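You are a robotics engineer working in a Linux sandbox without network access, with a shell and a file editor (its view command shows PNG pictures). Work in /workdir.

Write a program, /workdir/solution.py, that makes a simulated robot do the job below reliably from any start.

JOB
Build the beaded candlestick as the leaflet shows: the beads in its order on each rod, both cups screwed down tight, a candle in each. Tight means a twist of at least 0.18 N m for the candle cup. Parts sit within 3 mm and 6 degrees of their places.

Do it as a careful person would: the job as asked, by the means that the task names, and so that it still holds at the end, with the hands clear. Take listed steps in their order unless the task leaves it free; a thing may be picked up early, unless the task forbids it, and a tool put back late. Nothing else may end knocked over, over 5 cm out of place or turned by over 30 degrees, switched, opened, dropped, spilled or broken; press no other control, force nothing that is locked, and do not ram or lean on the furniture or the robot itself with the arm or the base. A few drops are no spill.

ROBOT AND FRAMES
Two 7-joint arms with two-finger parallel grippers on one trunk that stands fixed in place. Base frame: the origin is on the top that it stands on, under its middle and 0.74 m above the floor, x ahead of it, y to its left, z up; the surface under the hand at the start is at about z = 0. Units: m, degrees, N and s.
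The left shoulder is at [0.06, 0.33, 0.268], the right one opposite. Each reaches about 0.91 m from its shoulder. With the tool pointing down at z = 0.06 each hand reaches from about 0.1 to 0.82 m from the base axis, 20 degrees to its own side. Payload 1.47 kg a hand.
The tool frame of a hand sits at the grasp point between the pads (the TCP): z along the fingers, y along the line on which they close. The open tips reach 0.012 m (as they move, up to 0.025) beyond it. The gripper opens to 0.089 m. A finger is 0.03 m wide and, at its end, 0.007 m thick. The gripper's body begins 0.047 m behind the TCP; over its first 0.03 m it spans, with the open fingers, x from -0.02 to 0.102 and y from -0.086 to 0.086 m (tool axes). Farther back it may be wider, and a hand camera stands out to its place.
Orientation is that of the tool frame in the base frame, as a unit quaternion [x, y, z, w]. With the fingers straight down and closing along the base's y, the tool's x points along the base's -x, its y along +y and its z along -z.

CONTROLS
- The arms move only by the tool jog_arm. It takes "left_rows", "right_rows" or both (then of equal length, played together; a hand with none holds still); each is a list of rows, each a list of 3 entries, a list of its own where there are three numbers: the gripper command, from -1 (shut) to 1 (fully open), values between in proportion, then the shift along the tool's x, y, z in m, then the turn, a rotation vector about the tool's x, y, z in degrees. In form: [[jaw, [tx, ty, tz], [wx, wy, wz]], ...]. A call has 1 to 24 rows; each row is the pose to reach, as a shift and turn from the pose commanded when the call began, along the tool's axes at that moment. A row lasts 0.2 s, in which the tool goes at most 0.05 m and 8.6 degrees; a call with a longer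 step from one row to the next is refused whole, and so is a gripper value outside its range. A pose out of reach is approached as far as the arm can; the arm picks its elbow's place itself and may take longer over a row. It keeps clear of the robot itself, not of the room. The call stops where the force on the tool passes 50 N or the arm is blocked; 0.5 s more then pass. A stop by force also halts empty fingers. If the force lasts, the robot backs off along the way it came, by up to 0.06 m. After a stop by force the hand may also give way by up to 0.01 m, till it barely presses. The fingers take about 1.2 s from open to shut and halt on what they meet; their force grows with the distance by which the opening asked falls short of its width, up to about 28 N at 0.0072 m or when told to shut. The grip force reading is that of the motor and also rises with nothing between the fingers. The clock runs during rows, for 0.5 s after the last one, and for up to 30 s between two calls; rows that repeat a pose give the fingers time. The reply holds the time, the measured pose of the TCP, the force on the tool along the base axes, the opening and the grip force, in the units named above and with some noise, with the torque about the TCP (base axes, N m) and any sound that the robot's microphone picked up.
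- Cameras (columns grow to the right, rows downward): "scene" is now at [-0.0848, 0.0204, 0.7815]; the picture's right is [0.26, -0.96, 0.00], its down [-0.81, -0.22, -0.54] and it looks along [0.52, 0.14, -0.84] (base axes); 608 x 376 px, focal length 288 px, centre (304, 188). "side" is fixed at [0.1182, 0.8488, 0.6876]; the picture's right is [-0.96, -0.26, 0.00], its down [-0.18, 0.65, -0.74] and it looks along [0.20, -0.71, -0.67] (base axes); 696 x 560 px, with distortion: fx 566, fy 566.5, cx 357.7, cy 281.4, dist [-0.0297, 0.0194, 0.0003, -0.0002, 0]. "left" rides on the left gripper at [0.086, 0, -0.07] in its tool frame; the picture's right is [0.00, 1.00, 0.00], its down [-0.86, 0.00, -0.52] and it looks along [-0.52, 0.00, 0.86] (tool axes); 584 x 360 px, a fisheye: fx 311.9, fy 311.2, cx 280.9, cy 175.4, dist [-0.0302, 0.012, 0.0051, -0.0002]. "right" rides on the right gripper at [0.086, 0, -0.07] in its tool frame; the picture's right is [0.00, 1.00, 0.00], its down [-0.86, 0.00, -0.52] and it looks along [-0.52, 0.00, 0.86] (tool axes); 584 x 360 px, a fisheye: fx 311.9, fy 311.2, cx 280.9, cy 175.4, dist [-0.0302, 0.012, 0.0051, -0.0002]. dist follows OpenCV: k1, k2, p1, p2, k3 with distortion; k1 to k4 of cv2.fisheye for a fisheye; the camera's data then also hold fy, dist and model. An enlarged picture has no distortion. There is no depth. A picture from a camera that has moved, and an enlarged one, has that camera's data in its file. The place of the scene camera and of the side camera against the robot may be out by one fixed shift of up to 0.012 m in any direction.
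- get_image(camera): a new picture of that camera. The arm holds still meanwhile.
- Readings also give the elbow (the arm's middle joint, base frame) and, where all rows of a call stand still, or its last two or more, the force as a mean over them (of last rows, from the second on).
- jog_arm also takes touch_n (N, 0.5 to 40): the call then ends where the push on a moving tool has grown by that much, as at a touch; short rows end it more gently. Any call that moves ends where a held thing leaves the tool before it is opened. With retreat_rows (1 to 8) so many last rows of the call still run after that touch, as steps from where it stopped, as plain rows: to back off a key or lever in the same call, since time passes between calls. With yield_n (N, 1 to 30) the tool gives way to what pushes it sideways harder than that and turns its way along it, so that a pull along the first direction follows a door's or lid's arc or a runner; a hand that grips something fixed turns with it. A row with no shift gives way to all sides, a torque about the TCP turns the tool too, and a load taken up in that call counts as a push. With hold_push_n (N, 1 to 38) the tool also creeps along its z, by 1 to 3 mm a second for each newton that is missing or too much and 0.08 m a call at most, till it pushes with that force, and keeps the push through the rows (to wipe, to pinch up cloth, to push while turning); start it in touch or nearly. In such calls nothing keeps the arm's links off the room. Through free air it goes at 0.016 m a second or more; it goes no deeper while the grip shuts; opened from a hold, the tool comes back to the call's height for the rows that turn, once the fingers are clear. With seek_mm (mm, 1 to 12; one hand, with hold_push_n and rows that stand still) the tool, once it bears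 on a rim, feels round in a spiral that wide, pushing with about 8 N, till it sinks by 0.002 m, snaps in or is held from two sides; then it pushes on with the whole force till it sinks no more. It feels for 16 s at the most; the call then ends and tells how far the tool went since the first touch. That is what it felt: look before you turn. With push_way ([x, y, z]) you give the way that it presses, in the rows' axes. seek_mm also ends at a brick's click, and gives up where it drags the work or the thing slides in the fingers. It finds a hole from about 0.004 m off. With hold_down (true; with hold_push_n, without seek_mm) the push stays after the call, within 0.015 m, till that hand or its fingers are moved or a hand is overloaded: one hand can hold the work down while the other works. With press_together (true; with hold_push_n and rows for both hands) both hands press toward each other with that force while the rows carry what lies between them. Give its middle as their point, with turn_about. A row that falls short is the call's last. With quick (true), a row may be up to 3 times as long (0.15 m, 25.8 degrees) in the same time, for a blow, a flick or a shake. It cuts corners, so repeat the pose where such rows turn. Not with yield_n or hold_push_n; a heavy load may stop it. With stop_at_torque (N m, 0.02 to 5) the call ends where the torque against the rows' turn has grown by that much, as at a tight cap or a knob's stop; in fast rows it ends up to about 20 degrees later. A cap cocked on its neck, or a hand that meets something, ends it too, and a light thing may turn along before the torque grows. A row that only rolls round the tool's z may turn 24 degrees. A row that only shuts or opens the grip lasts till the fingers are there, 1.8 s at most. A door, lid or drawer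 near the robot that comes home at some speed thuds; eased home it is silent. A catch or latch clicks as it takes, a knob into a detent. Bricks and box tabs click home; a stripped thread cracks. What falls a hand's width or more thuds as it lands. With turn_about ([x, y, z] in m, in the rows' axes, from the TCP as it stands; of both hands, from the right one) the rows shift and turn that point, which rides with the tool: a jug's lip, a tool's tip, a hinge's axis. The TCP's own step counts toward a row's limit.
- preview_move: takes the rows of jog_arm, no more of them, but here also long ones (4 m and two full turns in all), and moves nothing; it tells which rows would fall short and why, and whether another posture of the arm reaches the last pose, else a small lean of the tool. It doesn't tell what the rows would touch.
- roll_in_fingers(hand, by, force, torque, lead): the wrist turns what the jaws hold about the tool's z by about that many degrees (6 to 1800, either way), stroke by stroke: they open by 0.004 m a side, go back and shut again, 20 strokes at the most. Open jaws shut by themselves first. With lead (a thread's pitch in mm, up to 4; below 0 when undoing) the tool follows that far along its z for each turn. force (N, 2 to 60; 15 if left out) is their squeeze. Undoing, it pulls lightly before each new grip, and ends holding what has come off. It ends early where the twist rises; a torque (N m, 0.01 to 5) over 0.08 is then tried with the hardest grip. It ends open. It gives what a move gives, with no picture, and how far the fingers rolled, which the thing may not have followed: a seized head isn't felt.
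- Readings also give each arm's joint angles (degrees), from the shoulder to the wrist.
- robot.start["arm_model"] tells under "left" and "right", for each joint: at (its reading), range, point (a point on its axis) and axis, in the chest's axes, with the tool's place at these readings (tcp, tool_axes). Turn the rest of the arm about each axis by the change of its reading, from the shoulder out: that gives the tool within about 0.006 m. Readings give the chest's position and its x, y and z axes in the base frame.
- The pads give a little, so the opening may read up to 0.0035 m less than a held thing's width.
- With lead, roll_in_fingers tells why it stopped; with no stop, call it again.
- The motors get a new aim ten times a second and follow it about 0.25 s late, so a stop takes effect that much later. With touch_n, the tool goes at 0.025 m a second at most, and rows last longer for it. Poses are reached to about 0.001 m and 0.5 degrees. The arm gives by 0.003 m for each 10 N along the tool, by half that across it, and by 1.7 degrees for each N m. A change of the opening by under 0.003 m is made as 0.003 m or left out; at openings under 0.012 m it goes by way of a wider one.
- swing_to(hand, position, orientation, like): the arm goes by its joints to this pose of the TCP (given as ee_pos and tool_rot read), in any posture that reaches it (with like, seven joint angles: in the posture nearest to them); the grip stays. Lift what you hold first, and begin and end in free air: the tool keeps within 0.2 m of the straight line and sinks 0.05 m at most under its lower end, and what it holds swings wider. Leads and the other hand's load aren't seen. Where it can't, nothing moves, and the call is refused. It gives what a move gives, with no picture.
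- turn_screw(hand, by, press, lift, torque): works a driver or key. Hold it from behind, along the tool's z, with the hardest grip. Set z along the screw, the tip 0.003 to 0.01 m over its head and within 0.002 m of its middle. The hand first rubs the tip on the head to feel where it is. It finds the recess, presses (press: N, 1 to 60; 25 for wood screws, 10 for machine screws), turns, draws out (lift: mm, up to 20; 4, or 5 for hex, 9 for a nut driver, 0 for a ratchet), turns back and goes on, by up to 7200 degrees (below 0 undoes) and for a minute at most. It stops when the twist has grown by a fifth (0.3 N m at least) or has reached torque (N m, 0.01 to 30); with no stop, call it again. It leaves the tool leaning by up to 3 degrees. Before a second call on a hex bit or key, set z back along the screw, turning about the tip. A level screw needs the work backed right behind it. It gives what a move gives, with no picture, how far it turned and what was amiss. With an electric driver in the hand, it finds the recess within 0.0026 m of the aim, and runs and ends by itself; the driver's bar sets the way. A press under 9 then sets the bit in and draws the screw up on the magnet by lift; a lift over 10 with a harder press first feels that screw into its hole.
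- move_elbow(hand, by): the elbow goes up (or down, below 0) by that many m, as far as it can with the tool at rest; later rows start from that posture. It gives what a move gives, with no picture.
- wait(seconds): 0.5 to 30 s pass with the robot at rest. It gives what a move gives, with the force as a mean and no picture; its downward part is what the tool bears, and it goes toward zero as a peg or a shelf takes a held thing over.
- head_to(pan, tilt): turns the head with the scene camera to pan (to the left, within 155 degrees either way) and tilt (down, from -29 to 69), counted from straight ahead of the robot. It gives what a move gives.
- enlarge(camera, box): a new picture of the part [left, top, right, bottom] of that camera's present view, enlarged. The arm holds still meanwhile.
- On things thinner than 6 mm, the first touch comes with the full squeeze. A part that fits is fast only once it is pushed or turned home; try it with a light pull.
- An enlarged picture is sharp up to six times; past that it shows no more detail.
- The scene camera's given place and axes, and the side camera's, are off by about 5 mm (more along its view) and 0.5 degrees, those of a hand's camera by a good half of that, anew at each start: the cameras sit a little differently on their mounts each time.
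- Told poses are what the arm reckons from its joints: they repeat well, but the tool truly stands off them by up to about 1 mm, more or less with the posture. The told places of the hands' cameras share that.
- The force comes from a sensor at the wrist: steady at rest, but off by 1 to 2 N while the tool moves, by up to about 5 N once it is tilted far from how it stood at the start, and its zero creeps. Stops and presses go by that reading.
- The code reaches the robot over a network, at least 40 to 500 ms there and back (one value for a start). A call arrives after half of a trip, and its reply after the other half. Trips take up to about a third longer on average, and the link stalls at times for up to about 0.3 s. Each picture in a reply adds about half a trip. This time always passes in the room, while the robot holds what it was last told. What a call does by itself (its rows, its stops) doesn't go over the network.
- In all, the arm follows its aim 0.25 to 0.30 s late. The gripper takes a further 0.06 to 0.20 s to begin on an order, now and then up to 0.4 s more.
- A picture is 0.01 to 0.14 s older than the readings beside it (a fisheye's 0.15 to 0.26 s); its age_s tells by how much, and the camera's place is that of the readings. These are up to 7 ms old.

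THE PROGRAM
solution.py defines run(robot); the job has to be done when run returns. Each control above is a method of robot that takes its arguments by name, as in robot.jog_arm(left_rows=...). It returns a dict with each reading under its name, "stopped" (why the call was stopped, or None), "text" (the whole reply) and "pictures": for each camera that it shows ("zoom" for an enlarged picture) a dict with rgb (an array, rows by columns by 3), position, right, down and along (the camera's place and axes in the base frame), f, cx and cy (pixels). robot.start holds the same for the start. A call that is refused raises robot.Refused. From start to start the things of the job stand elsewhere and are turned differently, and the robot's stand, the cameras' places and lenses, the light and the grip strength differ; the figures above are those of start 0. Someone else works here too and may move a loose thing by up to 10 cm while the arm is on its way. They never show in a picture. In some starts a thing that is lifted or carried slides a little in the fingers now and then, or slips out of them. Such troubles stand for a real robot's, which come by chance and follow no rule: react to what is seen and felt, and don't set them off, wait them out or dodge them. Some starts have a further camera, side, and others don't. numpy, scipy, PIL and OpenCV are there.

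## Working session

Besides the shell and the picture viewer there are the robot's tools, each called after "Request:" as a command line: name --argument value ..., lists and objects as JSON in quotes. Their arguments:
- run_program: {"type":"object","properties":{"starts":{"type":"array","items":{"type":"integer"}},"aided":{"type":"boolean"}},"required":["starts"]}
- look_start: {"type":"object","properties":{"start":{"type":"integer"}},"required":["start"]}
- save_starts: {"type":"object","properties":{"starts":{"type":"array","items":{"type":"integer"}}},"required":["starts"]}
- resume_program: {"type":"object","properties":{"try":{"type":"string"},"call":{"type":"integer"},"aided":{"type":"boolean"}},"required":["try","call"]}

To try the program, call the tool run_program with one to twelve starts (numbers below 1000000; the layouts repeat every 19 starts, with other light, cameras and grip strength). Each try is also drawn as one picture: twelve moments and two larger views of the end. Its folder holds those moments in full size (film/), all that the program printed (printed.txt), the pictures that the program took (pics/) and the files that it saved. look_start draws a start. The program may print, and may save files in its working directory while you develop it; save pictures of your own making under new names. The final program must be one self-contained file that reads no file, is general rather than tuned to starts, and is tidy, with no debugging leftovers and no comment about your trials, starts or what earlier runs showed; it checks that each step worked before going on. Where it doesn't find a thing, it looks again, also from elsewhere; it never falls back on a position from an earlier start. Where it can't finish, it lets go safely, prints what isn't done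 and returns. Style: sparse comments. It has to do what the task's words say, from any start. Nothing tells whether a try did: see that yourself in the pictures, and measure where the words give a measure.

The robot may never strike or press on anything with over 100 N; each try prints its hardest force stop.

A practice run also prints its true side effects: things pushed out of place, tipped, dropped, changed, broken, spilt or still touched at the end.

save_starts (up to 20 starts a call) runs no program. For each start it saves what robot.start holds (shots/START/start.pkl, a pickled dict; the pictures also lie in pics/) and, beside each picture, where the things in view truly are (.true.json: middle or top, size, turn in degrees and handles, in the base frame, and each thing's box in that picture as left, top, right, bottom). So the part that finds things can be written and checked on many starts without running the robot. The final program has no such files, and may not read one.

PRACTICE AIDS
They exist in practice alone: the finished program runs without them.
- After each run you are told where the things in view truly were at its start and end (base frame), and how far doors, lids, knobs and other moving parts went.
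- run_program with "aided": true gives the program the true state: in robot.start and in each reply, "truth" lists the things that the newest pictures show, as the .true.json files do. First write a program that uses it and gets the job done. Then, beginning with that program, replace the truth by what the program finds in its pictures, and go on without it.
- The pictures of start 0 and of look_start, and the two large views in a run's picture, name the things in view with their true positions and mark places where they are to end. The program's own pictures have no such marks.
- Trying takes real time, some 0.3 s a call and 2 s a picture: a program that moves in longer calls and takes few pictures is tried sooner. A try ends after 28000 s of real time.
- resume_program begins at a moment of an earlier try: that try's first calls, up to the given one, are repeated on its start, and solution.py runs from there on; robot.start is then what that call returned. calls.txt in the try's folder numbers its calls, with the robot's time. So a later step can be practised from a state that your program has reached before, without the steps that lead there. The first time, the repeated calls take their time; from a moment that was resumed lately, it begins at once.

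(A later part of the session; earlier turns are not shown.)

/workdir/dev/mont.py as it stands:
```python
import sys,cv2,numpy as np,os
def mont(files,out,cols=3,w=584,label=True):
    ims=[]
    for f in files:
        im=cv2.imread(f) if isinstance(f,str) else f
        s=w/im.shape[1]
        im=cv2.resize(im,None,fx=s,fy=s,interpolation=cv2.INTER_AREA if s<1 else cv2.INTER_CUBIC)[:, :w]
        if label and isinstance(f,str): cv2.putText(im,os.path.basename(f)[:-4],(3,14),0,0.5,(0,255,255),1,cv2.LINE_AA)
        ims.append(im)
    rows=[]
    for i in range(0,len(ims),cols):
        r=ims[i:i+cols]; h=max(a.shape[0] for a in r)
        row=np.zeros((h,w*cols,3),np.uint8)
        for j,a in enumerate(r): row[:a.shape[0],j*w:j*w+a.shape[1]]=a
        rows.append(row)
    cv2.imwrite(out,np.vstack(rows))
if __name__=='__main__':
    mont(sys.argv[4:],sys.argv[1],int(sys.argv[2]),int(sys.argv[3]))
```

Request:
run_program --starts '[119,120,121,122,124,126,127,128,129]' --aided false

```text
start 119: the program ran to its end; ended at 2286 s after 867 calls; force stops 0; side effects: none; picture: runs/046_start119/film.png
truly, at the start (base frame, m): candlestick base middle [0.245, 0.08, 0.086], turned 161.0 degrees; spacer bead middle [0.141, 0.278, 0.01], turned 73.0 degrees; round bead middle [0.161, -0.087, 0.021], turned -46.0 degrees; disc bead middle [0.243, 0.354, 0.015], turned -64.0 degrees; barrel bead middle [0.145, -0.136, 0.023], turned -38.0 degrees; disc bead middle [0.298, 0.517, 0.011], turned 93.0 degrees; round bead middle [0.253, -0.268, 0.021], turned -67.0 degrees; small bead middle [0.293, 0.389, 0.019], turned 106.0 degrees; spacer bead middle [0.332, 0.001, 0.006], turned -70.0 degrees; drip dish middle [0.187, 0.468, 0.014],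 turned -90.0 degrees; beeswax candle middle [0.192, 0.302, 0.047], turned -26.0 degrees; barrel bead middle [0.147, -0.026, 0.023], turned 93.0 degrees; disc bead middle [0.322, 0.346, 0.015], turned -29.0 degrees; small bead middle [0.164, 0.22, 0.01], turned 8.0 degrees; round bead middle [0.232, 0.229, 0.012], turned 167.0 degrees; spacer bead middle [0.232, -0.147, 0.015], turned 61.0 degrees
truly, at the end (base frame, m): candlestick base middle [0.248, 0.084, 0.086], turned 160.0 degrees; spacer bead middle [0.295, 0.068, 0.154], turned 52.0 degrees; round bead middle [0.295, 0.067, 0.117], turned 125.0 degrees; disc bead middle [0.295, 0.068, 0.099], turned -83.0 degrees; barrel bead middle [0.295, 0.067, 0.079], turned 5.0 degrees; disc bead middle [0.201, 0.102, 0.063], turned -180.0 degrees; round bead middle [0.201, 0.101, 0.1], turned 83.0 degrees; small bead middle [0.295, 0.067, 0.138], turned 72.0 degrees; spacer bead middle [0.201, 0.101, 0.023], turned -68.0 degrees; drip dish middle [0.201, 0.101, 0.129], turned 140.0 degrees; beeswax candle middle [0.295, 0.067, 0.216], turned 44.0 degrees; barrel bead middle [0.202, 0.101, 0.043], turned 60.0 degrees; disc bead middle [0.295, 0.066, 0.059], turned -40.0 degrees; small bead middle [0.201, 0.101, 0.078], turned 121.0 degrees; round bead middle [0.295, 0.067, 0.041], turned 128.0 degrees; spacer bead middle [0.295, 0.067, 0.023], turned 97.0 degrees
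The tall rod is done; its cup stood a twist of 0.34 N m.
The short rod is done; its cup stood a twist of 0.31 N m.

start 120: the program ran to its end; ended at 2187 s after 716 calls; force stops 0; side effects: none; picture: runs/046_start120/film.png
truly, at the start (base frame, m): candlestick base middle [0.216, 0.16, 0.086], turned -134.0 degrees; spacer bead middle [0.175, 0.39, 0.006], turned -164.0 degrees; round bead middle [0.3, -0.044, 0.021], turned -29.0 degrees; disc bead middle [0.267, 0.436, 0.015], turned -54.0 degrees; barrel bead middle [0.246, -0.088, 0.023], turned -96.0 degrees; disc bead middle [0.342, 0.402, 0.015], turned -5.0 degrees; round bead middle [0.438, -0.164, 0.012], turned -85.0 degrees; small bead middle [0.339, 0.32, 0.019], turned 158.0 degrees; spacer bead middle [0.302, -0.187, 0.015], turned -81.0 degrees; drip dish middle [0.211, 0.543, 0.014], turned 140.0 degrees; beeswax candle middle [0.361, 0.518, 0.047], turned -90.0 degrees; spacer bead middle [0.282, 0.491, 0.015], turned 12.0 degrees; barrel bead middle [0.183, -0.05, 0.011], turned -98.0 degrees; disc bead middle [0.397, 0.433, 0.011], turned -92.0 degrees; small bead middle [0.191, 0.283, 0.01], turned -134.0 degrees; round bead middle [0.248, 0.287, 0.012], turned 169.0 degrees
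truly, at the end (base frame, m): candlestick base middle [0.214, 0.167, 0.086], turned -134.0 degrees; spacer bead middle [0.249, 0.203, 0.154], turned 98.0 degrees; round bead middle [0.249, 0.202, 0.117], turned -5.0 degrees; disc bead middle [0.179, 0.131, 0.063], turned -156.0 degrees; barrel bead middle [0.179, 0.132, 0.043], turned 126.0 degrees; disc bead middle [0.249, 0.203, 0.059], turned -78.0 degrees; round bead middle [0.248, 0.203, 0.041], turned 106.0 degrees; small bead middle [0.179, 0.131, 0.078], turned 92.0 degrees; spacer bead middle [0.179, 0.131, 0.023], turned -33.0 degrees; drip dish middle [0.179, 0.131, 0.129], turned 53.0 degrees; beeswax candle middle [0.179, 0.132, 0.18], turned -143.0 degrees; spacer bead middle [0.249, 0.203, 0.023], turned -47.0 degrees; barrel bead middle [0.25, 0.203, 0.079], turned 76.0 degrees; disc bead middle [0.249, 0.203, 0.099], turned 133.0 degrees; small bead middle [0.249, 0.203, 0.138], turned -139.0 degrees; round bead middle [0.179, 0.131, 0.1], turned 62.0 degrees
The tall rod is done; its cup stood a twist of 0.34 N m.
The short rod is done; its cup stood a twist of 0.29 N m.

start 121: the program ran to its end; ended at 2307 s after 819 calls; force stops 0; side effects: none; picture: runs/046_start121/film.png
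truly, at the start (base frame, m): candlestick base middle [0.237, 0.167, 0.086], turned 165.0 degrees; spacer bead middle [0.192, 0.421, 0.015], turned -176.0 degrees; round bead middle [0.185, 0.0, 0.021], turned -90.0 degrees; disc bead middle [0.354, 0.497, 0.006], turned -160.0 degrees; barrel bead middle [0.172, -0.088, 0.023], turned 102.0 degrees; disc bead middle [0.282, 0.452, 0.015], turned -80.0 degrees; round bead middle [0.36, -0.093, 0.014], turned 174.0 degrees; small bead middle [0.314, 0.339, 0.019], turned -52.0 degrees; spacer bead middle [0.291, 0.025, 0.015], turned 160.0 degrees; drip dish middle [0.187, 0.518, 0.014], turned -90.0 degrees; beeswax candle middle [0.287, 0.397, 0.047], turned 152.0 degrees; spacer bead middle [0.32, 0.59, 0.006], turned -87.0 degrees; barrel bead middle [0.228, 0.007, 0.023], turned -106.0 degrees; disc bead middle [0.139, 0.455, 0.012], turned 90.0 degrees; small bead middle [0.168, 0.301, 0.019], turned 174.0 degrees; round bead middle [0.249, 0.301, 0.021], turned -49.0 degrees
truly, at the end (base frame, m): candlestick base middle [0.234, 0.17, 0.086], turned 165.0 degrees; spacer bead middle [0.283, 0.157, 0.154], turned 170.0 degrees; round bead middle [0.185, 0.183, 0.1], turned -15.0 degrees; disc bead middle [0.185, 0.182, 0.063], turned -5.0 degrees; barrel bead middle [0.185, 0.182, 0.043], turned 177.0 degrees; disc bead middle [0.281, 0.157, 0.099], turned -144.0 degrees; round bead middle [0.281, 0.157, 0.117], turned -125.0 degrees; small bead middle [0.185, 0.183, 0.078], turned -146.0 degrees; spacer bead middle [0.185, 0.183, 0.118], turned -162.0 degrees; drip dish middle [0.185, 0.183, 0.129], turned 130.0 degrees; beeswax candle middle [0.185, 0.182, 0.18], turned 128.0 degrees; spacer bead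 middle [0.185, 0.182, 0.023], turned 47.0 degrees; barrel bead middle [0.282, 0.157, 0.079], turned -104.0 degrees; disc bead middle [0.282, 0.157, 0.059], turned 177.0 degrees; small bead middle [0.282, 0.157, 0.138], turned -138.0 degrees; round bead middle [0.281, 0.157, 0.041], turned -54.0 degrees
The tall rod is done; its cup stood a twist of 0.31 N m.
The short rod is done; its cup stood a twist of 0.34 N m.

start 122: the program ran to its end; ended at 1905 s after 646 calls; force stops 0; side effects: none; picture: runs/046_start122/film.png
truly, at the start (base frame, m): candlestick base middle [0.395, 0.154, 0.086], turned -173.0 degrees; spacer bead middle [0.291, 0.461, 0.01], turned -165.0 degrees; round bead middle [0.318, -0.011, 0.021], turned -40.0 degrees; disc bead middle [0.292, 0.308, 0.011], turned 119.0 degrees; barrel bead middle [0.324, -0.064, 0.023], turned 58.0 degrees; disc bead middle [0.426, 0.441, 0.015], turned -51.0 degrees; round bead middle [0.514, -0.125, 0.013], turned 119.0 degrees; small bead middle [0.382, 0.384, 0.019], turned 135.0 degrees; spacer bead middle [0.293, 0.039, 0.006], turned 90.0 degrees; drip dish middle [0.337, 0.518, 0.014], turned -90.0 degrees; beeswax candle middle [0.37, 0.439, 0.047], turned -160.0 degrees; spacer bead middle [0.434, 0.399, 0.015], turned -10.0 degrees; barrel bead middle [0.37, -0.068, 0.023], turned 168.0 degrees; disc bead middle [0.497, 0.474, 0.011], turned -172.0 degrees; small bead middle [0.335, 0.33, 0.019], turned -90.0 degrees; round bead middle [0.384, 0.311, 0.021], turned -9.0 degrees
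truly, at the end (base frame, m): candlestick base middle [0.396, 0.155, 0.086], turned -174.0 degrees; spacer bead middle [0.445, 0.16, 0.023], turned 84.0 degrees; round bead middle [0.345, 0.15, 0.1], turned -11.0 degrees; disc bead middle [0.446, 0.16, 0.059], turned -168.0 degrees; barrel bead middle [0.346, 0.15, 0.043], turned 90.0 degrees; disc bead middle [0.346, 0.15, 0.063], turned -110.0 degrees; round bead middle [0.445, 0.16, 0.041], turned -92.0 degrees; small bead middle [0.446, 0.161, 0.138], turned 131.0 degrees; spacer bead middle [0.346, 0.15, 0.118], turned 97.0 degrees; drip dish middle [0.445, 0.16, 0.165], turned -169.0 degrees; beeswax candle middle [0.446, 0.16, 0.216], turned 144.0 degrees; spacer bead middle [0.346, 0.149, 0.023], turned -52.0 degrees; barrel bead middle [0.446, 0.16, 0.079], turned -170.0 degrees; disc bead middle [0.446, 0.16, 0.099], turned 20.0 degrees; small bead middle [0.346, 0.15, 0.078], turned -127.0 degrees; round bead middle [0.445, 0.161, 0.117], turned -2.0 degrees
The tall rod is done; its cup stood a twist of 0.26 N m.
The short rod is done; its cup stood a twist of 0.34 N m.

start 124: the program ran to its end; ended at 2409 s after 855 calls; force stops 0; side effects: none; picture: runs/046_start124/film.png
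truly, at the start (base frame, m): candlestick base middle [0.231, 0.085, 0.086], turned -154.0 degrees; spacer bead middle [0.249, 0.378, 0.015], turned 108.0 degrees; round bead middle [0.16, -0.058, 0.021], turned 25.0 degrees; disc bead middle [0.309, 0.418, 0.015], turned -18.0 degrees; barrel bead middle [0.206, -0.102, 0.023], turned -13.0 degrees; disc bead middle [0.331, 0.329, 0.015], turned -177.0 degrees; round bead middle [0.332, -0.141, 0.021], turned 18.0 degrees; small bead middle [0.314, 0.258, 0.019], turned -6.0 degrees; spacer bead middle [0.304, -0.093, 0.015], turned -41.0 degrees; drip dish middle [0.187, 0.468, 0.014], turned -90.0 degrees; beeswax candle middle [0.204, 0.344, 0.047], turned -75.0 degrees; spacer bead middle [0.293, 0.375, 0.015], turned -122.0 degrees; barrel bead middle [0.245, -0.107, 0.023], turned -90.0 degrees; disc bead middle [0.143, 0.379, 0.011], turned -60.0 degrees; small bead middle [0.172, 0.295, 0.019], turned -67.0 degrees; round bead middle [0.22, 0.163, 0.012], turned 92.0 degrees
truly, at the end (base frame, m): candlestick base middle [0.237, 0.087, 0.086], turned -153.0 degrees; spacer bead middle [0.281, 0.11, 0.154], turned 60.0 degrees; round bead middle [0.193, 0.064, 0.1], turned 29.0 degrees; disc bead middle [0.282, 0.109, 0.059], turned -70.0 degrees; barrel bead middle [0.193, 0.064, 0.043], turned -30.0 degrees; disc bead middle [0.192, 0.064, 0.063], turned 161.0 degrees; round bead middle [0.281, 0.11, 0.117], turned -179.0 degrees; small bead middle [0.192, 0.063, 0.078], turned -55.0 degrees; spacer bead middle [0.281, 0.109, 0.023], turned 3.0 degrees; drip dish middle [0.193, 0.063, 0.129], turned 140.0 degrees; beeswax candle middle [0.281, 0.109, 0.216], turned -62.0 degrees; spacer bead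 middle [0.192, 0.064, 0.023], turned -174.0 degrees; barrel bead middle [0.282, 0.109, 0.079], turned -68.0 degrees; disc bead middle [0.281, 0.11, 0.099], turned -17.0 degrees; small bead middle [0.281, 0.109, 0.138], turned -1.0 degrees; round bead middle [0.282, 0.109, 0.041], turned 102.0 degrees
The tall rod is done; its cup stood a twist of 0.28 N m.
The short rod is done; its cup stood a twist of 0.30 N m.

start 126: the program ran to its end; ended at 2104 s after 775 calls; force stops 0; side effects: none; picture: runs/046_start126/film.png
truly, at the start (base frame, m): candlestick base middle [0.33, 0.14, 0.086], turned 44.0 degrees; spacer bead middle [0.366, 0.545, 0.015], turned -171.0 degrees; round bead middle [0.285, -0.012, 0.021], turned -89.0 degrees; disc bead middle [0.446, 0.472, 0.011], turned -39.0 degrees; barrel bead middle [0.354, -0.101, 0.023], turned 96.0 degrees; disc bead middle [0.242, 0.383, 0.011], turned -38.0 degrees; round bead middle [0.405, -0.087, 0.021], turned 150.0 degrees; small bead middle [0.285, 0.387, 0.019], turned 10.0 degrees; spacer bead middle [0.364, -0.149, 0.015], turned 85.0 degrees; drip dish middle [0.287, 0.518, 0.014], turned -90.0 degrees; beeswax candle middle [0.425, 0.381, 0.047], turned -17.0 degrees; spacer bead middle [0.238, 0.444, 0.009], turned -103.0 degrees; barrel bead middle [0.292, -0.086, 0.023], turned 161.0 degrees; disc bead middle [0.375, 0.45, 0.015], turned -42.0 degrees; small bead middle [0.354, 0.345, 0.019], turned 167.0 degrees; round bead middle [0.383, 0.261, 0.012], turned 72.0 degrees
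truly, at the end (base frame, m): candlestick base middle [0.331, 0.144, 0.086], turned 43.0 degrees; spacer bead middle [0.367, 0.178, 0.118], turned 120.0 degrees; round bead middle [0.294, 0.11, 0.041], turned -153.0 degrees; disc bead middle [0.294, 0.11, 0.099], turned 165.0 degrees; barrel bead middle [0.293, 0.11, 0.079], turned 163.0 degrees; disc bead middle [0.294, 0.11, 0.059], turned -173.0 degrees; round bead middle [0.294, 0.109, 0.117], turned 80.0 degrees; small bead middle [0.367, 0.178, 0.078], turned -63.0 degrees; spacer bead middle [0.294, 0.11, 0.023], turned 120.0 degrees; drip dish middle [0.366, 0.179, 0.129], turned -169.0 degrees; beeswax candle middle [0.367, 0.178, 0.18], turned -34.0 degrees; spacer bead middle [0.294, 0.11, 0.154], turned 106.0 degrees; barrel bead middle [0.367, 0.178, 0.043], turned 155.0 degrees; disc bead middle [0.367, 0.178, 0.063], turned -90.0 degrees; small bead middle [0.294, 0.11, 0.138], turned 109.0 degrees; round bead middle [0.367, 0.179, 0.1], turned 67.0 degrees
The tall rod is done; its cup stood a twist of 0.28 N m.
The short rod is done; its cup stood a twist of 0.30 N m.

start 127: the program ran to its end; ended at 2457 s after 903 calls; force stops 0; side effects: none; picture: runs/046_start127/film.png
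truly, at the start (base frame, m): candlestick base middle [0.216, 0.163, 0.086], turned -57.0 degrees; spacer bead middle [0.26, 0.459, 0.015], turned 116.0 degrees; round bead middle [0.205, -0.091, 0.021], turned -158.0 degrees; disc bead middle [0.397, 0.431, 0.011], turned 122.0 degrees; barrel bead middle [0.306, -0.065, 0.023], turned -106.0 degrees; disc bead middle [0.189, 0.378, 0.012], turned 109.0 degrees; round bead middle [0.415, -0.106, 0.013], turned 84.0 degrees; small bead middle [0.351, 0.369, 0.019], turned -156.0 degrees; spacer bead middle [0.385, -0.06, 0.015], turned 166.0 degrees; drip dish middle [0.203, 0.534, 0.014], turned 70.0 degrees; beeswax candle middle [0.348, 0.461, 0.047], turned 175.0 degrees; spacer bead middle [0.333, 0.272, 0.006], turned -86.0 degrees; barrel bead middle [0.254, -0.072, 0.023], turned -126.0 degrees; disc bead middle [0.295, 0.387, 0.015], turned -90.0 degrees; small bead middle [0.326, 0.133, 0.01], turned -84.0 degrees; round bead middle [0.211, 0.274, 0.013], turned 2.0 degrees
truly, at the end (base frame, m): candlestick base middle [0.212, 0.165, 0.086], turned -57.0 degrees; spacer bead middle [0.239, 0.123, 0.023], turned 16.0 degrees; round bead middle [0.185, 0.206, 0.041], turned 112.0 degrees; disc bead middle [0.185, 0.207, 0.059], turned -12.0 degrees; barrel bead middle [0.239, 0.123, 0.043], turned 1.0 degrees; disc bead middle [0.185, 0.206, 0.099], turned -119.0 degrees; round bead middle [0.239, 0.123, 0.1], turned -153.0 degrees; small bead middle [0.239, 0.123, 0.078], turned 152.0 degrees; spacer bead middle [0.185, 0.207, 0.023], turned -112.0 degrees; drip dish middle [0.239, 0.123, 0.129], turned -62.0 degrees; beeswax candle middle [0.185, 0.207, 0.216], turned 169.0 degrees; spacer bead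 middle [0.239, 0.123, 0.118], turned -83.0 degrees; barrel bead middle [0.185, 0.207, 0.079], turned -29.0 degrees; disc bead middle [0.239, 0.123, 0.063], turned -23.0 degrees; small bead middle [0.185, 0.207, 0.138], turned -84.0 degrees; round bead middle [0.185, 0.207, 0.117], turned -176.0 degrees
The tall rod is done; its cup stood a twist of 0.34 N m.
The short rod is done; its cup stood a twist of 0.35 N m.

start 128: the program ran to its end; ended at 2018 s after 718 calls; force stops 0; side effects: none; picture: runs/046_start128/film.png
truly, at the start (base frame, m): candlestick base middle [0.216, 0.155, 0.086], turned 121.0 degrees; spacer bead middle [0.264, 0.383, 0.015], turned 76.0 degrees; round bead middle [0.285, -0.027, 0.021], turned -45.0 degrees; disc bead middle [0.347, 0.468, 0.015], turned 125.0 degrees; barrel bead middle [0.206, -0.051, 0.023], turned 43.0 degrees; disc bead middle [0.31, 0.401, 0.015], turned -176.0 degrees; round bead middle [0.337, -0.258, 0.013], turned 4.0 degrees; small bead middle [0.348, 0.307, 0.019], turned 101.0 degrees; spacer bead middle [0.367, -0.054, 0.015], turned -37.0 degrees; drip dish middle [0.2, 0.568, 0.011], turned -164.0 degrees; beeswax candle middle [0.357, 0.55, 0.047], turned 176.0 degrees; spacer bead middle [0.42, 0.545, 0.006], turned -27.0 degrees; barrel bead middle [0.275, -0.098, 0.023], turned 7.0 degrees; disc bead middle [0.364, 0.364, 0.015], turned -146.0 degrees; small bead middle [0.15, 0.308, 0.011], turned 108.0 degrees; round bead middle [0.26, 0.284, 0.012], turned -48.0 degrees
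truly, at the end (base frame, m): candlestick base middle [0.217, 0.161, 0.086], turned 119.0 degrees; spacer bead middle [0.192, 0.205, 0.118], turned 74.0 degrees; round bead middle [0.192, 0.205, 0.1], turned -82.0 degrees; disc bead middle [0.241, 0.117, 0.059], turned 54.0 degrees; barrel bead middle [0.192, 0.205, 0.043], turned 42.0 degrees; disc bead middle [0.241, 0.117, 0.099], turned 153.0 degrees; round bead middle [0.241, 0.117, 0.041], turned -34.0 degrees; small bead middle [0.192, 0.205, 0.078], turned -10.0 degrees; spacer bead middle [0.24, 0.117, 0.154], turned -51.0 degrees; drip dish middle [0.192, 0.205, 0.129], turned 161.0 degrees; beeswax candle middle [0.193, 0.205, 0.18], turned 159.0 degrees; spacer bead middle [0.241, 0.117, 0.023], turned -49.0 degrees; barrel bead middle [0.241, 0.117, 0.079], turned 27.0 degrees; disc bead middle [0.193, 0.205, 0.063], turned 132.0 degrees; small bead middle [0.241, 0.117, 0.138], turned -58.0 degrees; round bead middle [0.241, 0.117, 0.117], turned -96.0 degrees
The tall rod is done; its cup stood a twist of 0.30 N m.
The short rod is done; its cup stood a twist of 0.33 N m.

start 129: the program ran to its end; ended at 2380 s after 801 calls; force stops 0; side effects: none; picture: runs/046_start129/film.png
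truly, at the start (base frame, m): candlestick base middle [0.291, 0.17, 0.086], turned -9.0 degrees; spacer bead middle [0.36, 0.604, 0.006], turned 76.0 degrees; round bead middle [0.262, 0.01, 0.021], turned -132.0 degrees; disc bead middle [0.355, 0.444, 0.015], turned -90.0 degrees; barrel bead middle [0.268, -0.035, 0.023], turned 165.0 degrees; disc bead middle [0.234, 0.406, 0.015], turned 18.0 degrees; round bead middle [0.109, 0.001, 0.012], turned -64.0 degrees; small bead middle [0.282, 0.386, 0.019], turned -166.0 degrees; spacer bead middle [0.365, 0.017, 0.015], turned -57.0 degrees; drip dish middle [0.216, 0.54, 0.014], turned -65.0 degrees; beeswax candle middle [0.146, 0.386, 0.01], turned 90.0 degrees; spacer bead middle [0.389, 0.305, 0.015], turned 95.0 degrees; barrel bead middle [0.288, -0.093, 0.023], turned -52.0 degrees; disc bead middle [0.374, 0.379, 0.015], turned 4.0 degrees; small bead middle [0.21, 0.262, 0.01], turned -134.0 degrees; round bead middle [0.324, 0.34, 0.021], turned -117.0 degrees
truly, at the end (base frame, m): candlestick base middle [0.294, 0.173, 0.086], turned -11.0 degrees; spacer bead middle [0.343, 0.163, 0.118], turned -9.0 degrees; round bead middle [0.343, 0.163, 0.1], turned 19.0 degrees; disc bead middle [0.246, 0.182, 0.059], turned -170.0 degrees; barrel bead middle [0.246, 0.182, 0.079], turned -118.0 degrees; disc bead middle [0.246, 0.182, 0.099], turned 4.0 degrees; round bead middle [0.246, 0.182, 0.041], turned -20.0 degrees; small bead middle [0.246, 0.183, 0.138], turned 120.0 degrees; spacer bead middle [0.245, 0.182, 0.154], turned -28.0 degrees; drip dish middle [0.343, 0.163, 0.129], turned -138.0 degrees; beeswax candle middle [0.246, 0.183, 0.216], turned 86.0 degrees; spacer bead middle [0.343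, 0.163, 0.023], turned 44.0 degrees; barrel bead middle [0.343, 0.163, 0.043], turned -66.0 degrees; disc bead middle [0.343, 0.163, 0.063], turned -41.0 degrees; small bead middle [0.344, 0.163, 0.078], turned -126.0 degrees; round bead middle [0.246, 0.182, 0.117], turned -132.0 degrees
The tall rod is done; its cup stood a twist of 0.31 N m.
The short rod is done; its cup stood a twist of 0.33 N m.
```

```bash
cd /workdir; export OMP_NUM_THREADS=1 OPENBLAS_NUM_THREADS=1; python3 dev/tops.py 046 119:201,101,295,67 120:179,131,249,203 121:185,183,282,157 122:346,150,446,160 124:193,64,281,109 126:367,178,294,110 127:239,123,185,207 128:192,205,241,117 129:343,163,246,182; ls runs/046_start119/film
```

```text
00_0s.png
01_47s.png
02_120s.png
03_212s.png
04_336s.png
05_521s.png
06_731s.png
07_964s.png
08_1186s.png
09_1516s.png
10_1895s.png
11_2286s.png
```

View /workdir/view/m.png

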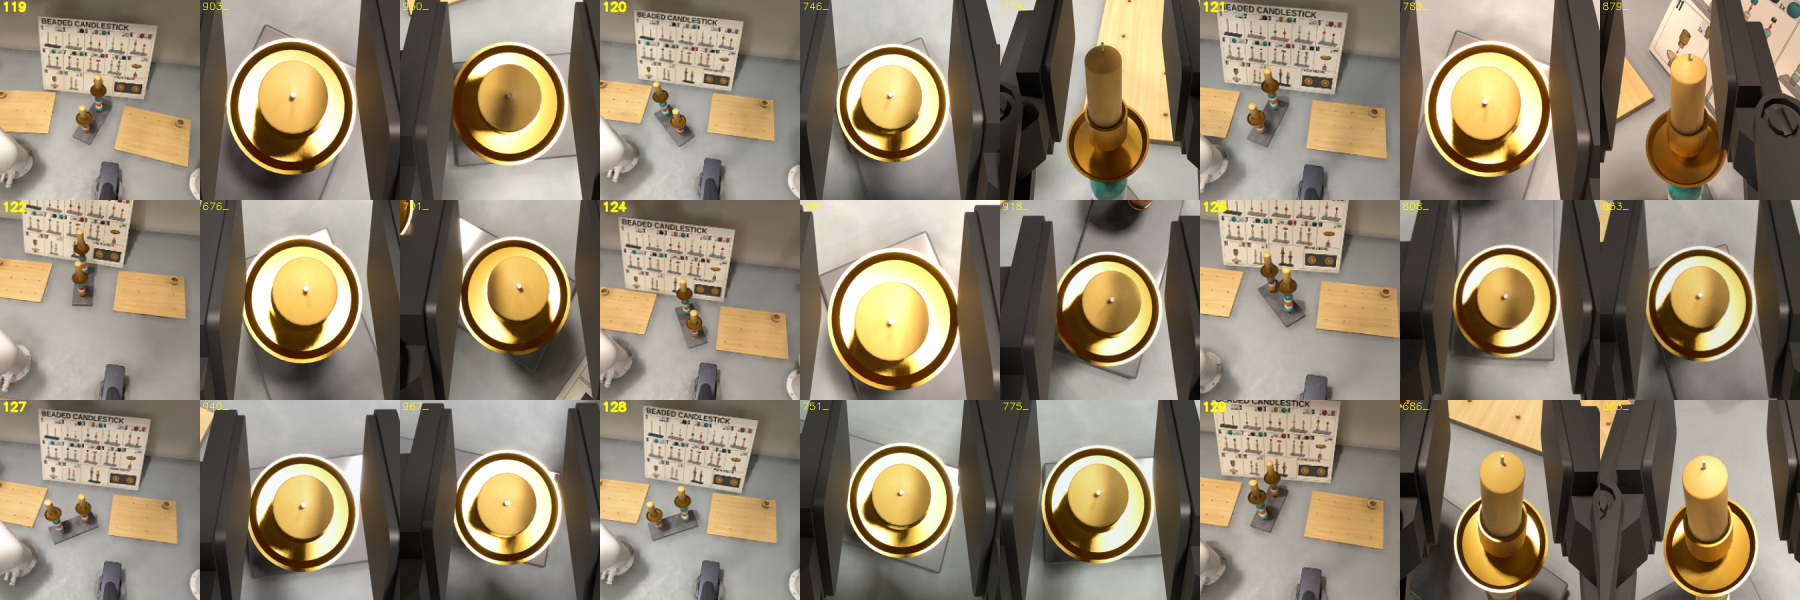

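```bash
cd /workdir
cmp solution.py /tmp/solution_final3.py && echo same; grep -n "#" solution.py | grep -v "# ----" | cut -c1-170
```

```text
same
24:# With the upper arm farther back than this, swing_to may choose another posture than the one asked for.
111:# link, x, y, z, radius; the left arm mirrors y
160:# The robot's own guard halts a hand well short of the shoulder posts: rings of balls (x, radius, ball, height).
305:        # Near the ends of their ranges the last joint and the elbow make the robot shift the elbow by itself.
776:END_FOR_END = 0.0035  # how far a candle's middle is misjudged when its ends are mistaken
1238:            # Long legs that turn a held thing over may be taken by a detour, which doesn't mind the room.
1687:    # getting about
1798:    # looking
1897:    # taking parts
1924:        # A small shift is the survey's own error, which the neighbours share.
2058:    # putting parts on
2134:                # An early touch shows that the part is farther along the camera's sight than was thought.
2138:                # Leaning on the mouth's chamfer tells which way its middle lies.
2237:    # screwing the cups down
2317:            # A long roll that begins against resistance may not stop, so the seat has to come well within one.
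```

Request:
run_program --starts '[130,131,132,133,134,136,138,140,148]' --aided false

```text
start 130: the program ran to its end; ended at 1906 s after 724 calls; force stops 0; side effects: none; picture: runs/047_start130/film.png
truly, at the start (base frame, m): candlestick base middle [0.181, 0.145, 0.086], turned 2.0 degrees; spacer bead middle [0.222, 0.514, 0.015], turned -6.0 degrees; round bead middle [0.164, -0.031, 0.021], turned 139.0 degrees; disc bead middle [0.292, 0.566, 0.011], turned -179.0 degrees; barrel bead middle [0.192, -0.09, 0.023], turned -134.0 degrees; disc bead middle [0.198, 0.404, 0.015], turned 46.0 degrees; round bead middle [0.388, -0.139, 0.012], turned 20.0 degrees; small bead middle [0.285, 0.357, 0.019], turned 165.0 degrees; spacer bead middle [0.305, 0.0, 0.015], turned -90.0 degrees; drip dish middle [0.158, 0.525, 0.014], turned -144.0 degrees; beeswax candle middle [0.244, 0.611, 0.011], turned -180.0 degrees; spacer bead middle [0.175, 0.353, 0.015], turned 140.0 degrees; barrel bead middle [0.153, 0.014, 0.023], turned 85.0 degrees; disc bead middle [0.319, 0.476, 0.015], turned 115.0 degrees; small bead middle [0.206, 0.309, 0.019], turned 179.0 degrees; round bead middle [0.245, 0.33, 0.021], turned -90.0 degrees
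truly, at the end (base frame, m): candlestick base middle [0.185, 0.141, 0.086], turned 2.0 degrees; spacer bead middle [0.234, 0.143, 0.023], turned -94.0 degrees; round bead middle [0.134, 0.14, 0.117], turned 172.0 degrees; disc bead middle [0.134, 0.14, 0.059], turned -103.0 degrees; barrel bead middle [0.235, 0.143, 0.043], turned -142.0 degrees; disc bead middle [0.135, 0.14, 0.099], turned -15.0 degrees; round bead middle [0.135, 0.139, 0.041], turned 52.0 degrees; small bead middle [0.235, 0.142, 0.078], turned 111.0 degrees; spacer bead middle [0.235, 0.142, 0.118], turned -65.0 degrees; drip dish middle [0.235, 0.142, 0.129], turned 81.0 degrees; beeswax candle middle [0.135, 0.139, 0.216], turned 152.0 degrees; spacer bead middle [0.135, 0.14, 0.154], turned 96.0 degrees; barrel bead middle [0.134, 0.14, 0.079], turned 107.0 degrees; disc bead middle [0.235, 0.143, 0.063], turned 56.0 degrees; small bead middle [0.135, 0.14, 0.138], turned -97.0 degrees; round bead middle [0.235, 0.143, 0.1], turned -88.0 degrees
The tall rod is done; its cup stood a twist of 0.21 N m.
The short rod is done; its cup stood a twist of 0.29 N m.

start 131: the program ran to its end; ended at 2274 s after 807 calls; force stops 0; side effects: none; picture: runs/047_start131/film.png
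truly, at the start (base frame, m): candlestick base middle [0.355, 0.159, 0.086], turned 127.0 degrees; spacer bead middle [0.256, 0.44, 0.015], turned -55.0 degrees; round bead middle [0.259, -0.068, 0.021], turned -47.0 degrees; disc bead middle [0.408, 0.303, 0.015], turned -77.0 degrees; barrel bead middle [0.285, -0.114, 0.023], turned -90.0 degrees; disc bead middle [0.447, 0.54, 0.011], turned -155.0 degrees; round bead middle [0.371, -0.188, 0.021], turned 64.0 degrees; small bead middle [0.333, 0.358, 0.019], turned 97.0 degrees; spacer bead middle [0.436, -0.029, 0.015], turned 25.0 degrees; drip dish middle [0.287, 0.518, 0.014], turned -90.0 degrees; beeswax candle middle [0.418, 0.411, 0.047], turned 68.0 degrees; spacer bead middle [0.408, 0.373, 0.015], turned 172.0 degrees; barrel bead middle [0.322, -0.105, 0.023], turned 95.0 degrees; disc bead middle [0.35, 0.424, 0.015], turned 45.0 degrees; small bead middle [0.267, 0.305, 0.019], turned -17.0 degrees; round bead middle [0.354, 0.246, 0.014], turned 44.0 degrees
truly, at the end (base frame, m): candlestick base middle [0.358, 0.157, 0.086], turned 128.0 degrees; spacer bead middle [0.389, 0.118, 0.154], turned -136.0 degrees; round bead middle [0.39, 0.118, 0.041], turned -148.0 degrees; disc bead middle [0.328, 0.196, 0.063], turned -87.0 degrees; barrel bead middle [0.327, 0.195, 0.043], turned -65.0 degrees; disc bead middle [0.389, 0.118, 0.099], turned 63.0 degrees; round bead middle [0.327, 0.195, 0.1], turned 128.0 degrees; small bead middle [0.327, 0.196, 0.078], turned 86.0 degrees; spacer bead middle [0.327, 0.196, 0.118], turned 34.0 degrees; drip dish middle [0.39, 0.117, 0.165], turned -169.0 degrees; beeswax candle middle [0.389, 0.117, 0.216], turned 48.0 degrees; spacer bead middle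 [0.389, 0.118, 0.023], turned 136.0 degrees; barrel bead middle [0.389, 0.118, 0.079], turned 160.0 degrees; disc bead middle [0.388, 0.117, 0.059], turned 16.0 degrees; small bead middle [0.39, 0.117, 0.138], turned -53.0 degrees; round bead middle [0.389, 0.118, 0.117], turned -91.0 degrees
The tall rod is done; its cup stood a twist of 0.36 N m.
The short rod is done; its cup stood a twist of 0.34 N m.

start 132: the program ran to its end; ended at 2467 s after 886 calls; force stops 0; side effects: none; picture: runs/047_start132/film.png
truly, at the start (base frame, m): candlestick base middle [0.229, 0.152, 0.086], turned 153.0 degrees; spacer bead middle [0.417, 0.507, 0.006], turned 131.0 degrees; round bead middle [0.202, -0.042, 0.021], turned -69.0 degrees; disc bead middle [0.355, 0.394, 0.015], turned -90.0 degrees; barrel bead middle [0.233, -0.125, 0.023], turned 60.0 degrees; disc bead middle [0.388, 0.355, 0.015], turned -177.0 degrees; round bead middle [0.362, -0.132, 0.021], turned -9.0 degrees; small bead middle [0.402, 0.418, 0.01], turned -43.0 degrees; spacer bead middle [0.383, -0.279, 0.015], turned 176.0 degrees; drip dish middle [0.197, 0.467, 0.013], turned 81.0 degrees; beeswax candle middle [0.304, 0.556, 0.01], turned 0.0 degrees; spacer bead middle [0.215, 0.331, 0.015], turned -108.0 degrees; barrel bead middle [0.333, -0.061, 0.023], turned 32.0 degrees; disc bead middle [0.385, 0.289, 0.015], turned 7.0 degrees; small bead middle [0.251, 0.269, 0.019], turned -54.0 degrees; round bead middle [0.295, 0.28, 0.021], turned -90.0 degrees
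truly, at the end (base frame, m): candlestick base middle [0.235, 0.16, 0.086], turned 151.0 degrees; spacer bead middle [0.279, 0.136, 0.154], turned 47.0 degrees; round bead middle [0.279, 0.137, 0.041], turned -136.0 degrees; disc bead middle [0.191, 0.185, 0.063], turned -140.0 degrees; barrel bead middle [0.279, 0.137, 0.079], turned 6.0 degrees; disc bead middle [0.279, 0.137, 0.059], turned 142.0 degrees; round bead middle [0.279, 0.136, 0.117], turned -180.0 degrees; small bead middle [0.279, 0.137, 0.138], turned -120.0 degrees; spacer bead middle [0.279, 0.136, 0.023], turned -119.0 degrees; drip dish middle [0.192, 0.184, 0.129], turned -39.0 degrees; beeswax candle middle [0.28, 0.136, 0.216], turned 174.0 degrees; spacer bead middle [0.191, 0.184, 0.118], turned -114.0 degrees; barrel bead middle [0.192, 0.184, 0.043], turned 61.0 degrees; disc bead middle [0.279, 0.136, 0.099], turned -30.0 degrees; small bead middle [0.192, 0.184, 0.078], turned -49.0 degrees; round bead middle [0.192, 0.185, 0.1], turned -112.0 degrees
The tall rod is done; its cup stood a twist of 0.28 N m.
The short rod is done; its cup stood a twist of 0.28 N m.

start 133: the program ran to its end; ended at 2170 s after 726 calls; force stops 0; side effects: none; picture: runs/047_start133/film.png
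truly, at the start (base frame, m): candlestick base middle [0.345, 0.081, 0.086], turned -11.0 degrees; spacer bead middle [0.335, 0.394, 0.015], turned -90.0 degrees; round bead middle [0.31, -0.084, 0.021], turned 176.0 degrees; disc bead middle [0.282, 0.374, 0.006], turned -123.0 degrees; barrel bead middle [0.308, -0.03, 0.023], turned -108.0 degrees; disc bead middle [0.47, 0.341, 0.015], turned 117.0 degrees; round bead middle [0.438, -0.062, 0.021], turned 83.0 degrees; small bead middle [0.455, 0.28, 0.019], turned -90.0 degrees; spacer bead middle [0.418, -0.193, 0.015], turned -84.0 degrees; drip dish middle [0.324, 0.508, 0.014], turned -54.0 degrees; beeswax candle middle [0.471, 0.442, 0.047], turned -79.0 degrees; spacer bead middle [0.324, 0.32, 0.015], turned 2.0 degrees; barrel bead middle [0.367, -0.11, 0.023], turned 93.0 degrees; disc bead middle [0.437, 0.396, 0.015], turned 20.0 degrees; small bead middle [0.352, 0.218, 0.01], turned 21.0 degrees; round bead middle [0.428, 0.182, 0.012], turned 80.0 degrees
truly, at the end (base frame, m): candlestick base middle [0.351, 0.084, 0.086], turned -12.0 degrees; spacer bead middle [0.4, 0.073, 0.023], turned -169.0 degrees; round bead middle [0.303, 0.094, 0.117], turned -162.0 degrees; disc bead middle [0.303, 0.095, 0.099], turned 141.0 degrees; barrel bead middle [0.401, 0.073, 0.043], turned -99.0 degrees; disc bead middle [0.303, 0.094, 0.059], turned 85.0 degrees; round bead middle [0.401, 0.073, 0.1], turned 98.0 degrees; small bead middle [0.401, 0.073, 0.078], turned -146.0 degrees; spacer bead middle [0.303, 0.095, 0.023], turned 1.0 degrees; drip dish middle [0.401, 0.073, 0.129], turned -99.0 degrees; beeswax candle middle [0.302, 0.094, 0.216], turned -136.0 degrees; spacer bead middle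 [0.303, 0.094, 0.154], turned -33.0 degrees; barrel bead middle [0.303, 0.093, 0.079], turned 114.0 degrees; disc bead middle [0.401, 0.073, 0.063], turned -40.0 degrees; small bead middle [0.303, 0.094, 0.138], turned 4.0 degrees; round bead middle [0.303, 0.094, 0.041], turned 59.0 degrees
The tall rod is done; its cup stood a twist of 0.26 N m.
The short rod is done; its cup stood a twist of 0.25 N m.

start 134: the program ran to its end; ended at 2037 s after 762 calls; force stops 0; side effects: none; picture: runs/047_start134/film.png
truly, at the start (base frame, m): candlestick base middle [0.222, 0.148, 0.086], turned 121.0 degrees; spacer bead middle [0.312, 0.569, 0.009], turned 31.0 degrees; round bead middle [0.205, 0.004, 0.021], turned 123.0 degrees; disc bead middle [0.387, 0.464, 0.015], turned 115.0 degrees; barrel bead middle [0.18, -0.099, 0.011], turned -100.0 degrees; disc bead middle [0.283, 0.424, 0.015], turned 57.0 degrees; round bead middle [0.441, -0.087, 0.012], turned 167.0 degrees; small bead middle [0.357, 0.614, 0.011], turned -172.0 degrees; spacer bead middle [0.336, -0.022, 0.015], turned 140.0 degrees; drip dish middle [0.237, 0.566, 0.011], turned -74.0 degrees; beeswax candle middle [0.205, 0.437, 0.047], turned 4.0 degrees; spacer bead middle [0.344, 0.454, 0.015], turned -114.0 degrees; barrel bead middle [0.295, -0.057, 0.023], turned -90.0 degrees; disc bead middle [0.192, 0.312, 0.011], turned 157.0 degrees; small bead middle [0.334, 0.241, 0.01], turned -79.0 degrees; round bead middle [0.271, 0.282, 0.012], turned 87.0 degrees
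truly, at the end (base frame, m): candlestick base middle [0.226, 0.156, 0.086], turned 118.0 degrees; spacer bead middle [0.25, 0.113, 0.154], turned 126.0 degrees; round bead middle [0.202, 0.2, 0.1], turned 173.0 degrees; disc bead middle [0.203, 0.2, 0.063], turned 30.0 degrees; barrel bead middle [0.25, 0.113, 0.079], turned 175.0 degrees; disc bead middle [0.25, 0.113, 0.099], turned 11.0 degrees; round bead middle [0.25, 0.112, 0.041], turned -125.0 degrees; small bead middle [0.25, 0.113, 0.138], turned -101.0 degrees; spacer bead middle [0.25, 0.113, 0.023], turned 156.0 degrees; drip dish middle [0.203, 0.2, 0.129], turned -120.0 degrees; beeswax candle middle [0.202, 0.2, 0.18], turned 30.0 degrees; spacer bead middle [0.203, 0.2, 0.118], turned 87.0 degrees; barrel bead middle [0.203, 0.2, 0.043], turned -70.0 degrees; disc bead middle [0.25, 0.113, 0.059], turned -149.0 degrees; small bead middle [0.203, 0.2, 0.078], turned -55.0 degrees; round bead middle [0.25, 0.113, 0.117], turned 52.0 degrees
The tall rod is done; its cup stood a twist of 0.35 N m.
The short rod is done; its cup stood a twist of 0.25 N m.

start 136: the program ran to its end; ended at 1823 s after 681 calls; force stops 0; side effects: none; picture: runs/047_start136/film.png
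truly, at the start (base frame, m): candlestick base middle [0.347, 0.151, 0.086], turned 145.0 degrees; spacer bead middle [0.449, 0.464, 0.01], turned -80.0 degrees; round bead middle [0.213, -0.028, 0.012], turned 125.0 degrees; disc bead middle [0.405, 0.394, 0.015], turned -90.0 degrees; barrel bead middle [0.287, -0.122, 0.023], turned 124.0 degrees; disc bead middle [0.293, 0.298, 0.015], turned -54.0 degrees; round bead middle [0.426, -0.11, 0.021], turned -139.0 degrees; small bead middle [0.423, 0.352, 0.019], turned -141.0 degrees; spacer bead middle [0.224, -0.186, 0.006], turned 23.0 degrees; drip dish middle [0.287, 0.468, 0.014], turned -90.0 degrees; beeswax candle middle [0.411, 0.468, 0.047], turned -90.0 degrees; spacer bead middle [0.296, 0.35, 0.015], turned 29.0 degrees; barrel bead middle [0.375, -0.125, 0.023], turned 168.0 degrees; disc bead middle [0.335, 0.382, 0.015], turned -177.0 degrees; small bead middle [0.213, 0.278, 0.01], turned -127.0 degrees; round bead middle [0.375, 0.284, 0.021], turned -69.0 degrees
truly, at the end (base frame, m): candlestick base middle [0.352, 0.157, 0.086], turned 145.0 degrees; spacer bead middle [0.393, 0.128, 0.023], turned 178.0 degrees; round bead middle [0.394, 0.128, 0.041], turned -149.0 degrees; disc bead middle [0.393, 0.129, 0.059], turned -148.0 degrees; barrel bead middle [0.393, 0.128, 0.079], turned 137.0 degrees; disc bead middle [0.393, 0.129, 0.099], turned -88.0 degrees; round bead middle [0.394, 0.128, 0.117], turned -64.0 degrees; small bead middle [0.394, 0.128, 0.138], turned -160.0 degrees; spacer bead middle [0.393, 0.128, 0.154], turned 84.0 degrees; drip dish middle [0.393, 0.128, 0.165], turned -114.0 degrees; beeswax candle middle [0.394, 0.128, 0.216], turned -82.0 degrees; spacer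 bead middle [0.312, 0.186, 0.118], turned 20.0 degrees; barrel bead middle [0.312, 0.186, 0.043], turned -170.0 degrees; disc bead middle [0.312, 0.186, 0.063], turned 165.0 degrees; small bead middle [0.312, 0.186, 0.078], turned -136.0 degrees; round bead middle [0.312, 0.186, 0.1], turned -88.0 degrees
The tall rod is done; its cup stood a twist of 0.31 N m.
The short rod is done; its cup stood a twist of 0.24 N m.

start 138: the program ran to its end; ended at 2232 s after 835 calls; force stops 0; side effects: none; picture: runs/047_start138/film.png
truly, at the start (base frame, m): candlestick base middle [0.245, 0.08, 0.086], turned 161.0 degrees; spacer bead middle [0.141, 0.278, 0.01], turned 73.0 degrees; round bead middle [0.161, -0.087, 0.021], turned -46.0 degrees; disc bead middle [0.243, 0.354, 0.015], turned -64.0 degrees; barrel bead middle [0.145, -0.136, 0.023], turned -38.0 degrees; disc bead middle [0.298, 0.517, 0.011], turned 93.0 degrees; round bead middle [0.254, -0.268, 0.021], turned -67.0 degrees; small bead middle [0.293, 0.389, 0.019], turned 106.0 degrees; spacer bead middle [0.332, 0.001, 0.006], turned -70.0 degrees; drip dish middle [0.187, 0.468, 0.014], turned -90.0 degrees; beeswax candle middle [0.192, 0.302, 0.047], turned -26.0 degrees; spacer bead middle [0.139, 0.403, 0.01], turned -76.0 degrees; barrel bead middle [0.147, -0.026, 0.023], turned 93.0 degrees; disc bead middle [0.322, 0.346, 0.015], turned -28.0 degrees; small bead middle [0.164, 0.221, 0.01], turned 8.0 degrees; round bead middle [0.232, 0.229, 0.012], turned 167.0 degrees
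truly, at the end (base frame, m): candlestick base middle [0.246, 0.084, 0.086], turned 161.0 degrees; spacer bead middle [0.293, 0.068, 0.154], turned 52.0 degrees; round bead middle [0.293, 0.068, 0.117], turned -28.0 degrees; disc bead middle [0.293, 0.068, 0.099], turned -141.0 degrees; barrel bead middle [0.199, 0.101, 0.043], turned -14.0 degrees; disc bead middle [0.199, 0.101, 0.063], turned -6.0 degrees; round bead middle [0.198, 0.101, 0.1], turned 12.0 degrees; small bead middle [0.293, 0.068, 0.138], turned 52.0 degrees; spacer bead middle [0.198, 0.101, 0.023], turned -66.0 degrees; drip dish middle [0.199, 0.1, 0.129], turned 141.0 degrees; beeswax candle middle [0.199, 0.101, 0.18], turned 24.0 degrees; spacer bead middle [0.198, 0.101, 0.118], turned -156.0 degrees; barrel bead middle [0.293, 0.067, 0.079], turned 107.0 degrees; disc bead middle [0.292, 0.068, 0.059], turned -38.0 degrees; small bead middle [0.198, 0.101, 0.078], turned 122.0 degrees; round bead middle [0.292, 0.068, 0.041], turned 91.0 degrees
The tall rod is done; its cup stood a twist of 0.34 N m.
The short rod is done; its cup stood a twist of 0.32 N m.

start 140: the program ran to its end; ended at 2437 s after 946 calls; force stops 0; side effects: none; picture: runs/047_start140/film.png
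truly, at the start (base frame, m): candlestick base middle [0.237, 0.167, 0.086], turned 165.0 degrees; spacer bead middle [0.192, 0.421, 0.015], turned -176.0 degrees; round bead middle [0.185, 0.0, 0.021], turned -90.0 degrees; disc bead middle [0.354, 0.497, 0.006], turned -160.0 degrees; barrel bead middle [0.172, -0.088, 0.023], turned 102.0 degrees; disc bead middle [0.282, 0.452, 0.015], turned -80.0 degrees; round bead middle [0.36, -0.093, 0.014], turned 174.0 degrees; small bead middle [0.314, 0.339, 0.019], turned -52.0 degrees; spacer bead middle [0.291, 0.025, 0.015], turned 160.0 degrees; drip dish middle [0.187, 0.518, 0.014], turned -90.0 degrees; beeswax candle middle [0.287, 0.397, 0.047], turned 152.0 degrees; spacer bead middle [0.32, 0.59, 0.006], turned -87.0 degrees; barrel bead middle [0.228, 0.007, 0.023], turned -106.0 degrees; disc bead middle [0.139, 0.455, 0.012], turned 90.0 degrees; small bead middle [0.168, 0.301, 0.019], turned 174.0 degrees; round bead middle [0.249, 0.301, 0.021], turned -49.0 degrees
truly, at the end (base frame, m): candlestick base middle [0.239, 0.17, 0.086], turned 165.0 degrees; spacer bead middle [0.191, 0.184, 0.118], turned 131.0 degrees; round bead middle [0.286, 0.157, 0.041], turned -70.0 degrees; disc bead middle [0.287, 0.157, 0.099], turned 122.0 degrees; barrel bead middle [0.191, 0.184, 0.043], turned 175.0 degrees; disc bead middle [0.19, 0.183, 0.063], turned -100.0 degrees; round bead middle [0.287, 0.157, 0.117], turned -107.0 degrees; small bead middle [0.191, 0.183, 0.078], turned -159.0 degrees; spacer bead middle [0.191, 0.183, 0.023], turned 180.0 degrees; drip dish middle [0.19, 0.184, 0.129], turned 116.0 degrees; beeswax candle middle [0.191, 0.183, 0.18], turned 110.0 degrees; spacer bead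 middle [0.286, 0.157, 0.154], turned 179.0 degrees; barrel bead middle [0.287, 0.157, 0.079], turned -105.0 degrees; disc bead middle [0.287, 0.157, 0.059], turned 12.0 degrees; small bead middle [0.287, 0.157, 0.138], turned -136.0 degrees; round bead middle [0.191, 0.184, 0.1], turned -94.0 degrees
The tall rod is done; its cup stood a twist of 0.35 N m.
The short rod is done; its cup stood a twist of 0.37 N m.

start 148: the program ran to its end; ended at 2217 s after 798 calls; force stops 0; side effects: none; picture: runs/047_start148/film.png
truly, at the start (base frame, m): candlestick base middle [0.291, 0.17, 0.086], turned -9.0 degrees; spacer bead middle [0.36, 0.604, 0.006], turned 76.0 degrees; round bead middle [0.262, 0.01, 0.021], turned -133.0 degrees; disc bead middle [0.355, 0.444, 0.015], turned -90.0 degrees; barrel bead middle [0.268, -0.035, 0.023], turned 165.0 degrees; disc bead middle [0.234, 0.406, 0.015], turned 18.0 degrees; round bead middle [0.109, 0.001, 0.012], turned -64.0 degrees; small bead middle [0.282, 0.386, 0.019], turned -166.0 degrees; spacer bead middle [0.365, 0.017, 0.015], turned -57.0 degrees; drip dish middle [0.216, 0.54, 0.014], turned -65.0 degrees; beeswax candle middle [0.146, 0.386, 0.01], turned 90.0 degrees; spacer bead middle [0.389, 0.305, 0.015], turned 95.0 degrees; barrel bead middle [0.288, -0.093, 0.023], turned -52.0 degrees; disc bead middle [0.374, 0.379, 0.015], turned 4.0 degrees; small bead middle [0.21, 0.262, 0.01], turned -134.0 degrees; round bead middle [0.324, 0.34, 0.021], turned -117.0 degrees
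truly, at the end (base frame, m): candlestick base middle [0.291, 0.172, 0.086], turned -11.0 degrees; spacer bead middle [0.34, 0.163, 0.023], turned -20.0 degrees; round bead middle [0.339, 0.163, 0.1], turned 20.0 degrees; disc bead middle [0.243, 0.182, 0.059], turned -172.0 degrees; barrel bead middle [0.339, 0.162, 0.043], turned 163.0 degrees; disc bead middle [0.242, 0.182, 0.099], turned -32.0 degrees; round bead middle [0.242, 0.182, 0.041], turned -23.0 degrees; small bead middle [0.242, 0.182, 0.138], turned 130.0 degrees; spacer bead middle [0.242, 0.182, 0.154], turned -19.0 degrees; drip dish middle [0.34, 0.162, 0.129], turned -140.0 degrees; beeswax candle middle [0.241, 0.182, 0.216], turned 86.0 degrees; spacer bead middle [0.241, 0.182, 0.023], turned -16.0 degrees; barrel bead middle [0.242, 0.182, 0.079], turned -108.0 degrees; disc bead middle [0.34, 0.163, 0.063], turned -59.0 degrees; small bead middle [0.34, 0.162, 0.078], turned 158.0 degrees; round bead middle [0.242, 0.182, 0.117], turned -139.0 degrees
The tall rod is done; its cup stood a twist of 0.32 N m.
The short rod is done; its cup stood a twist of 0.33 N m.
```

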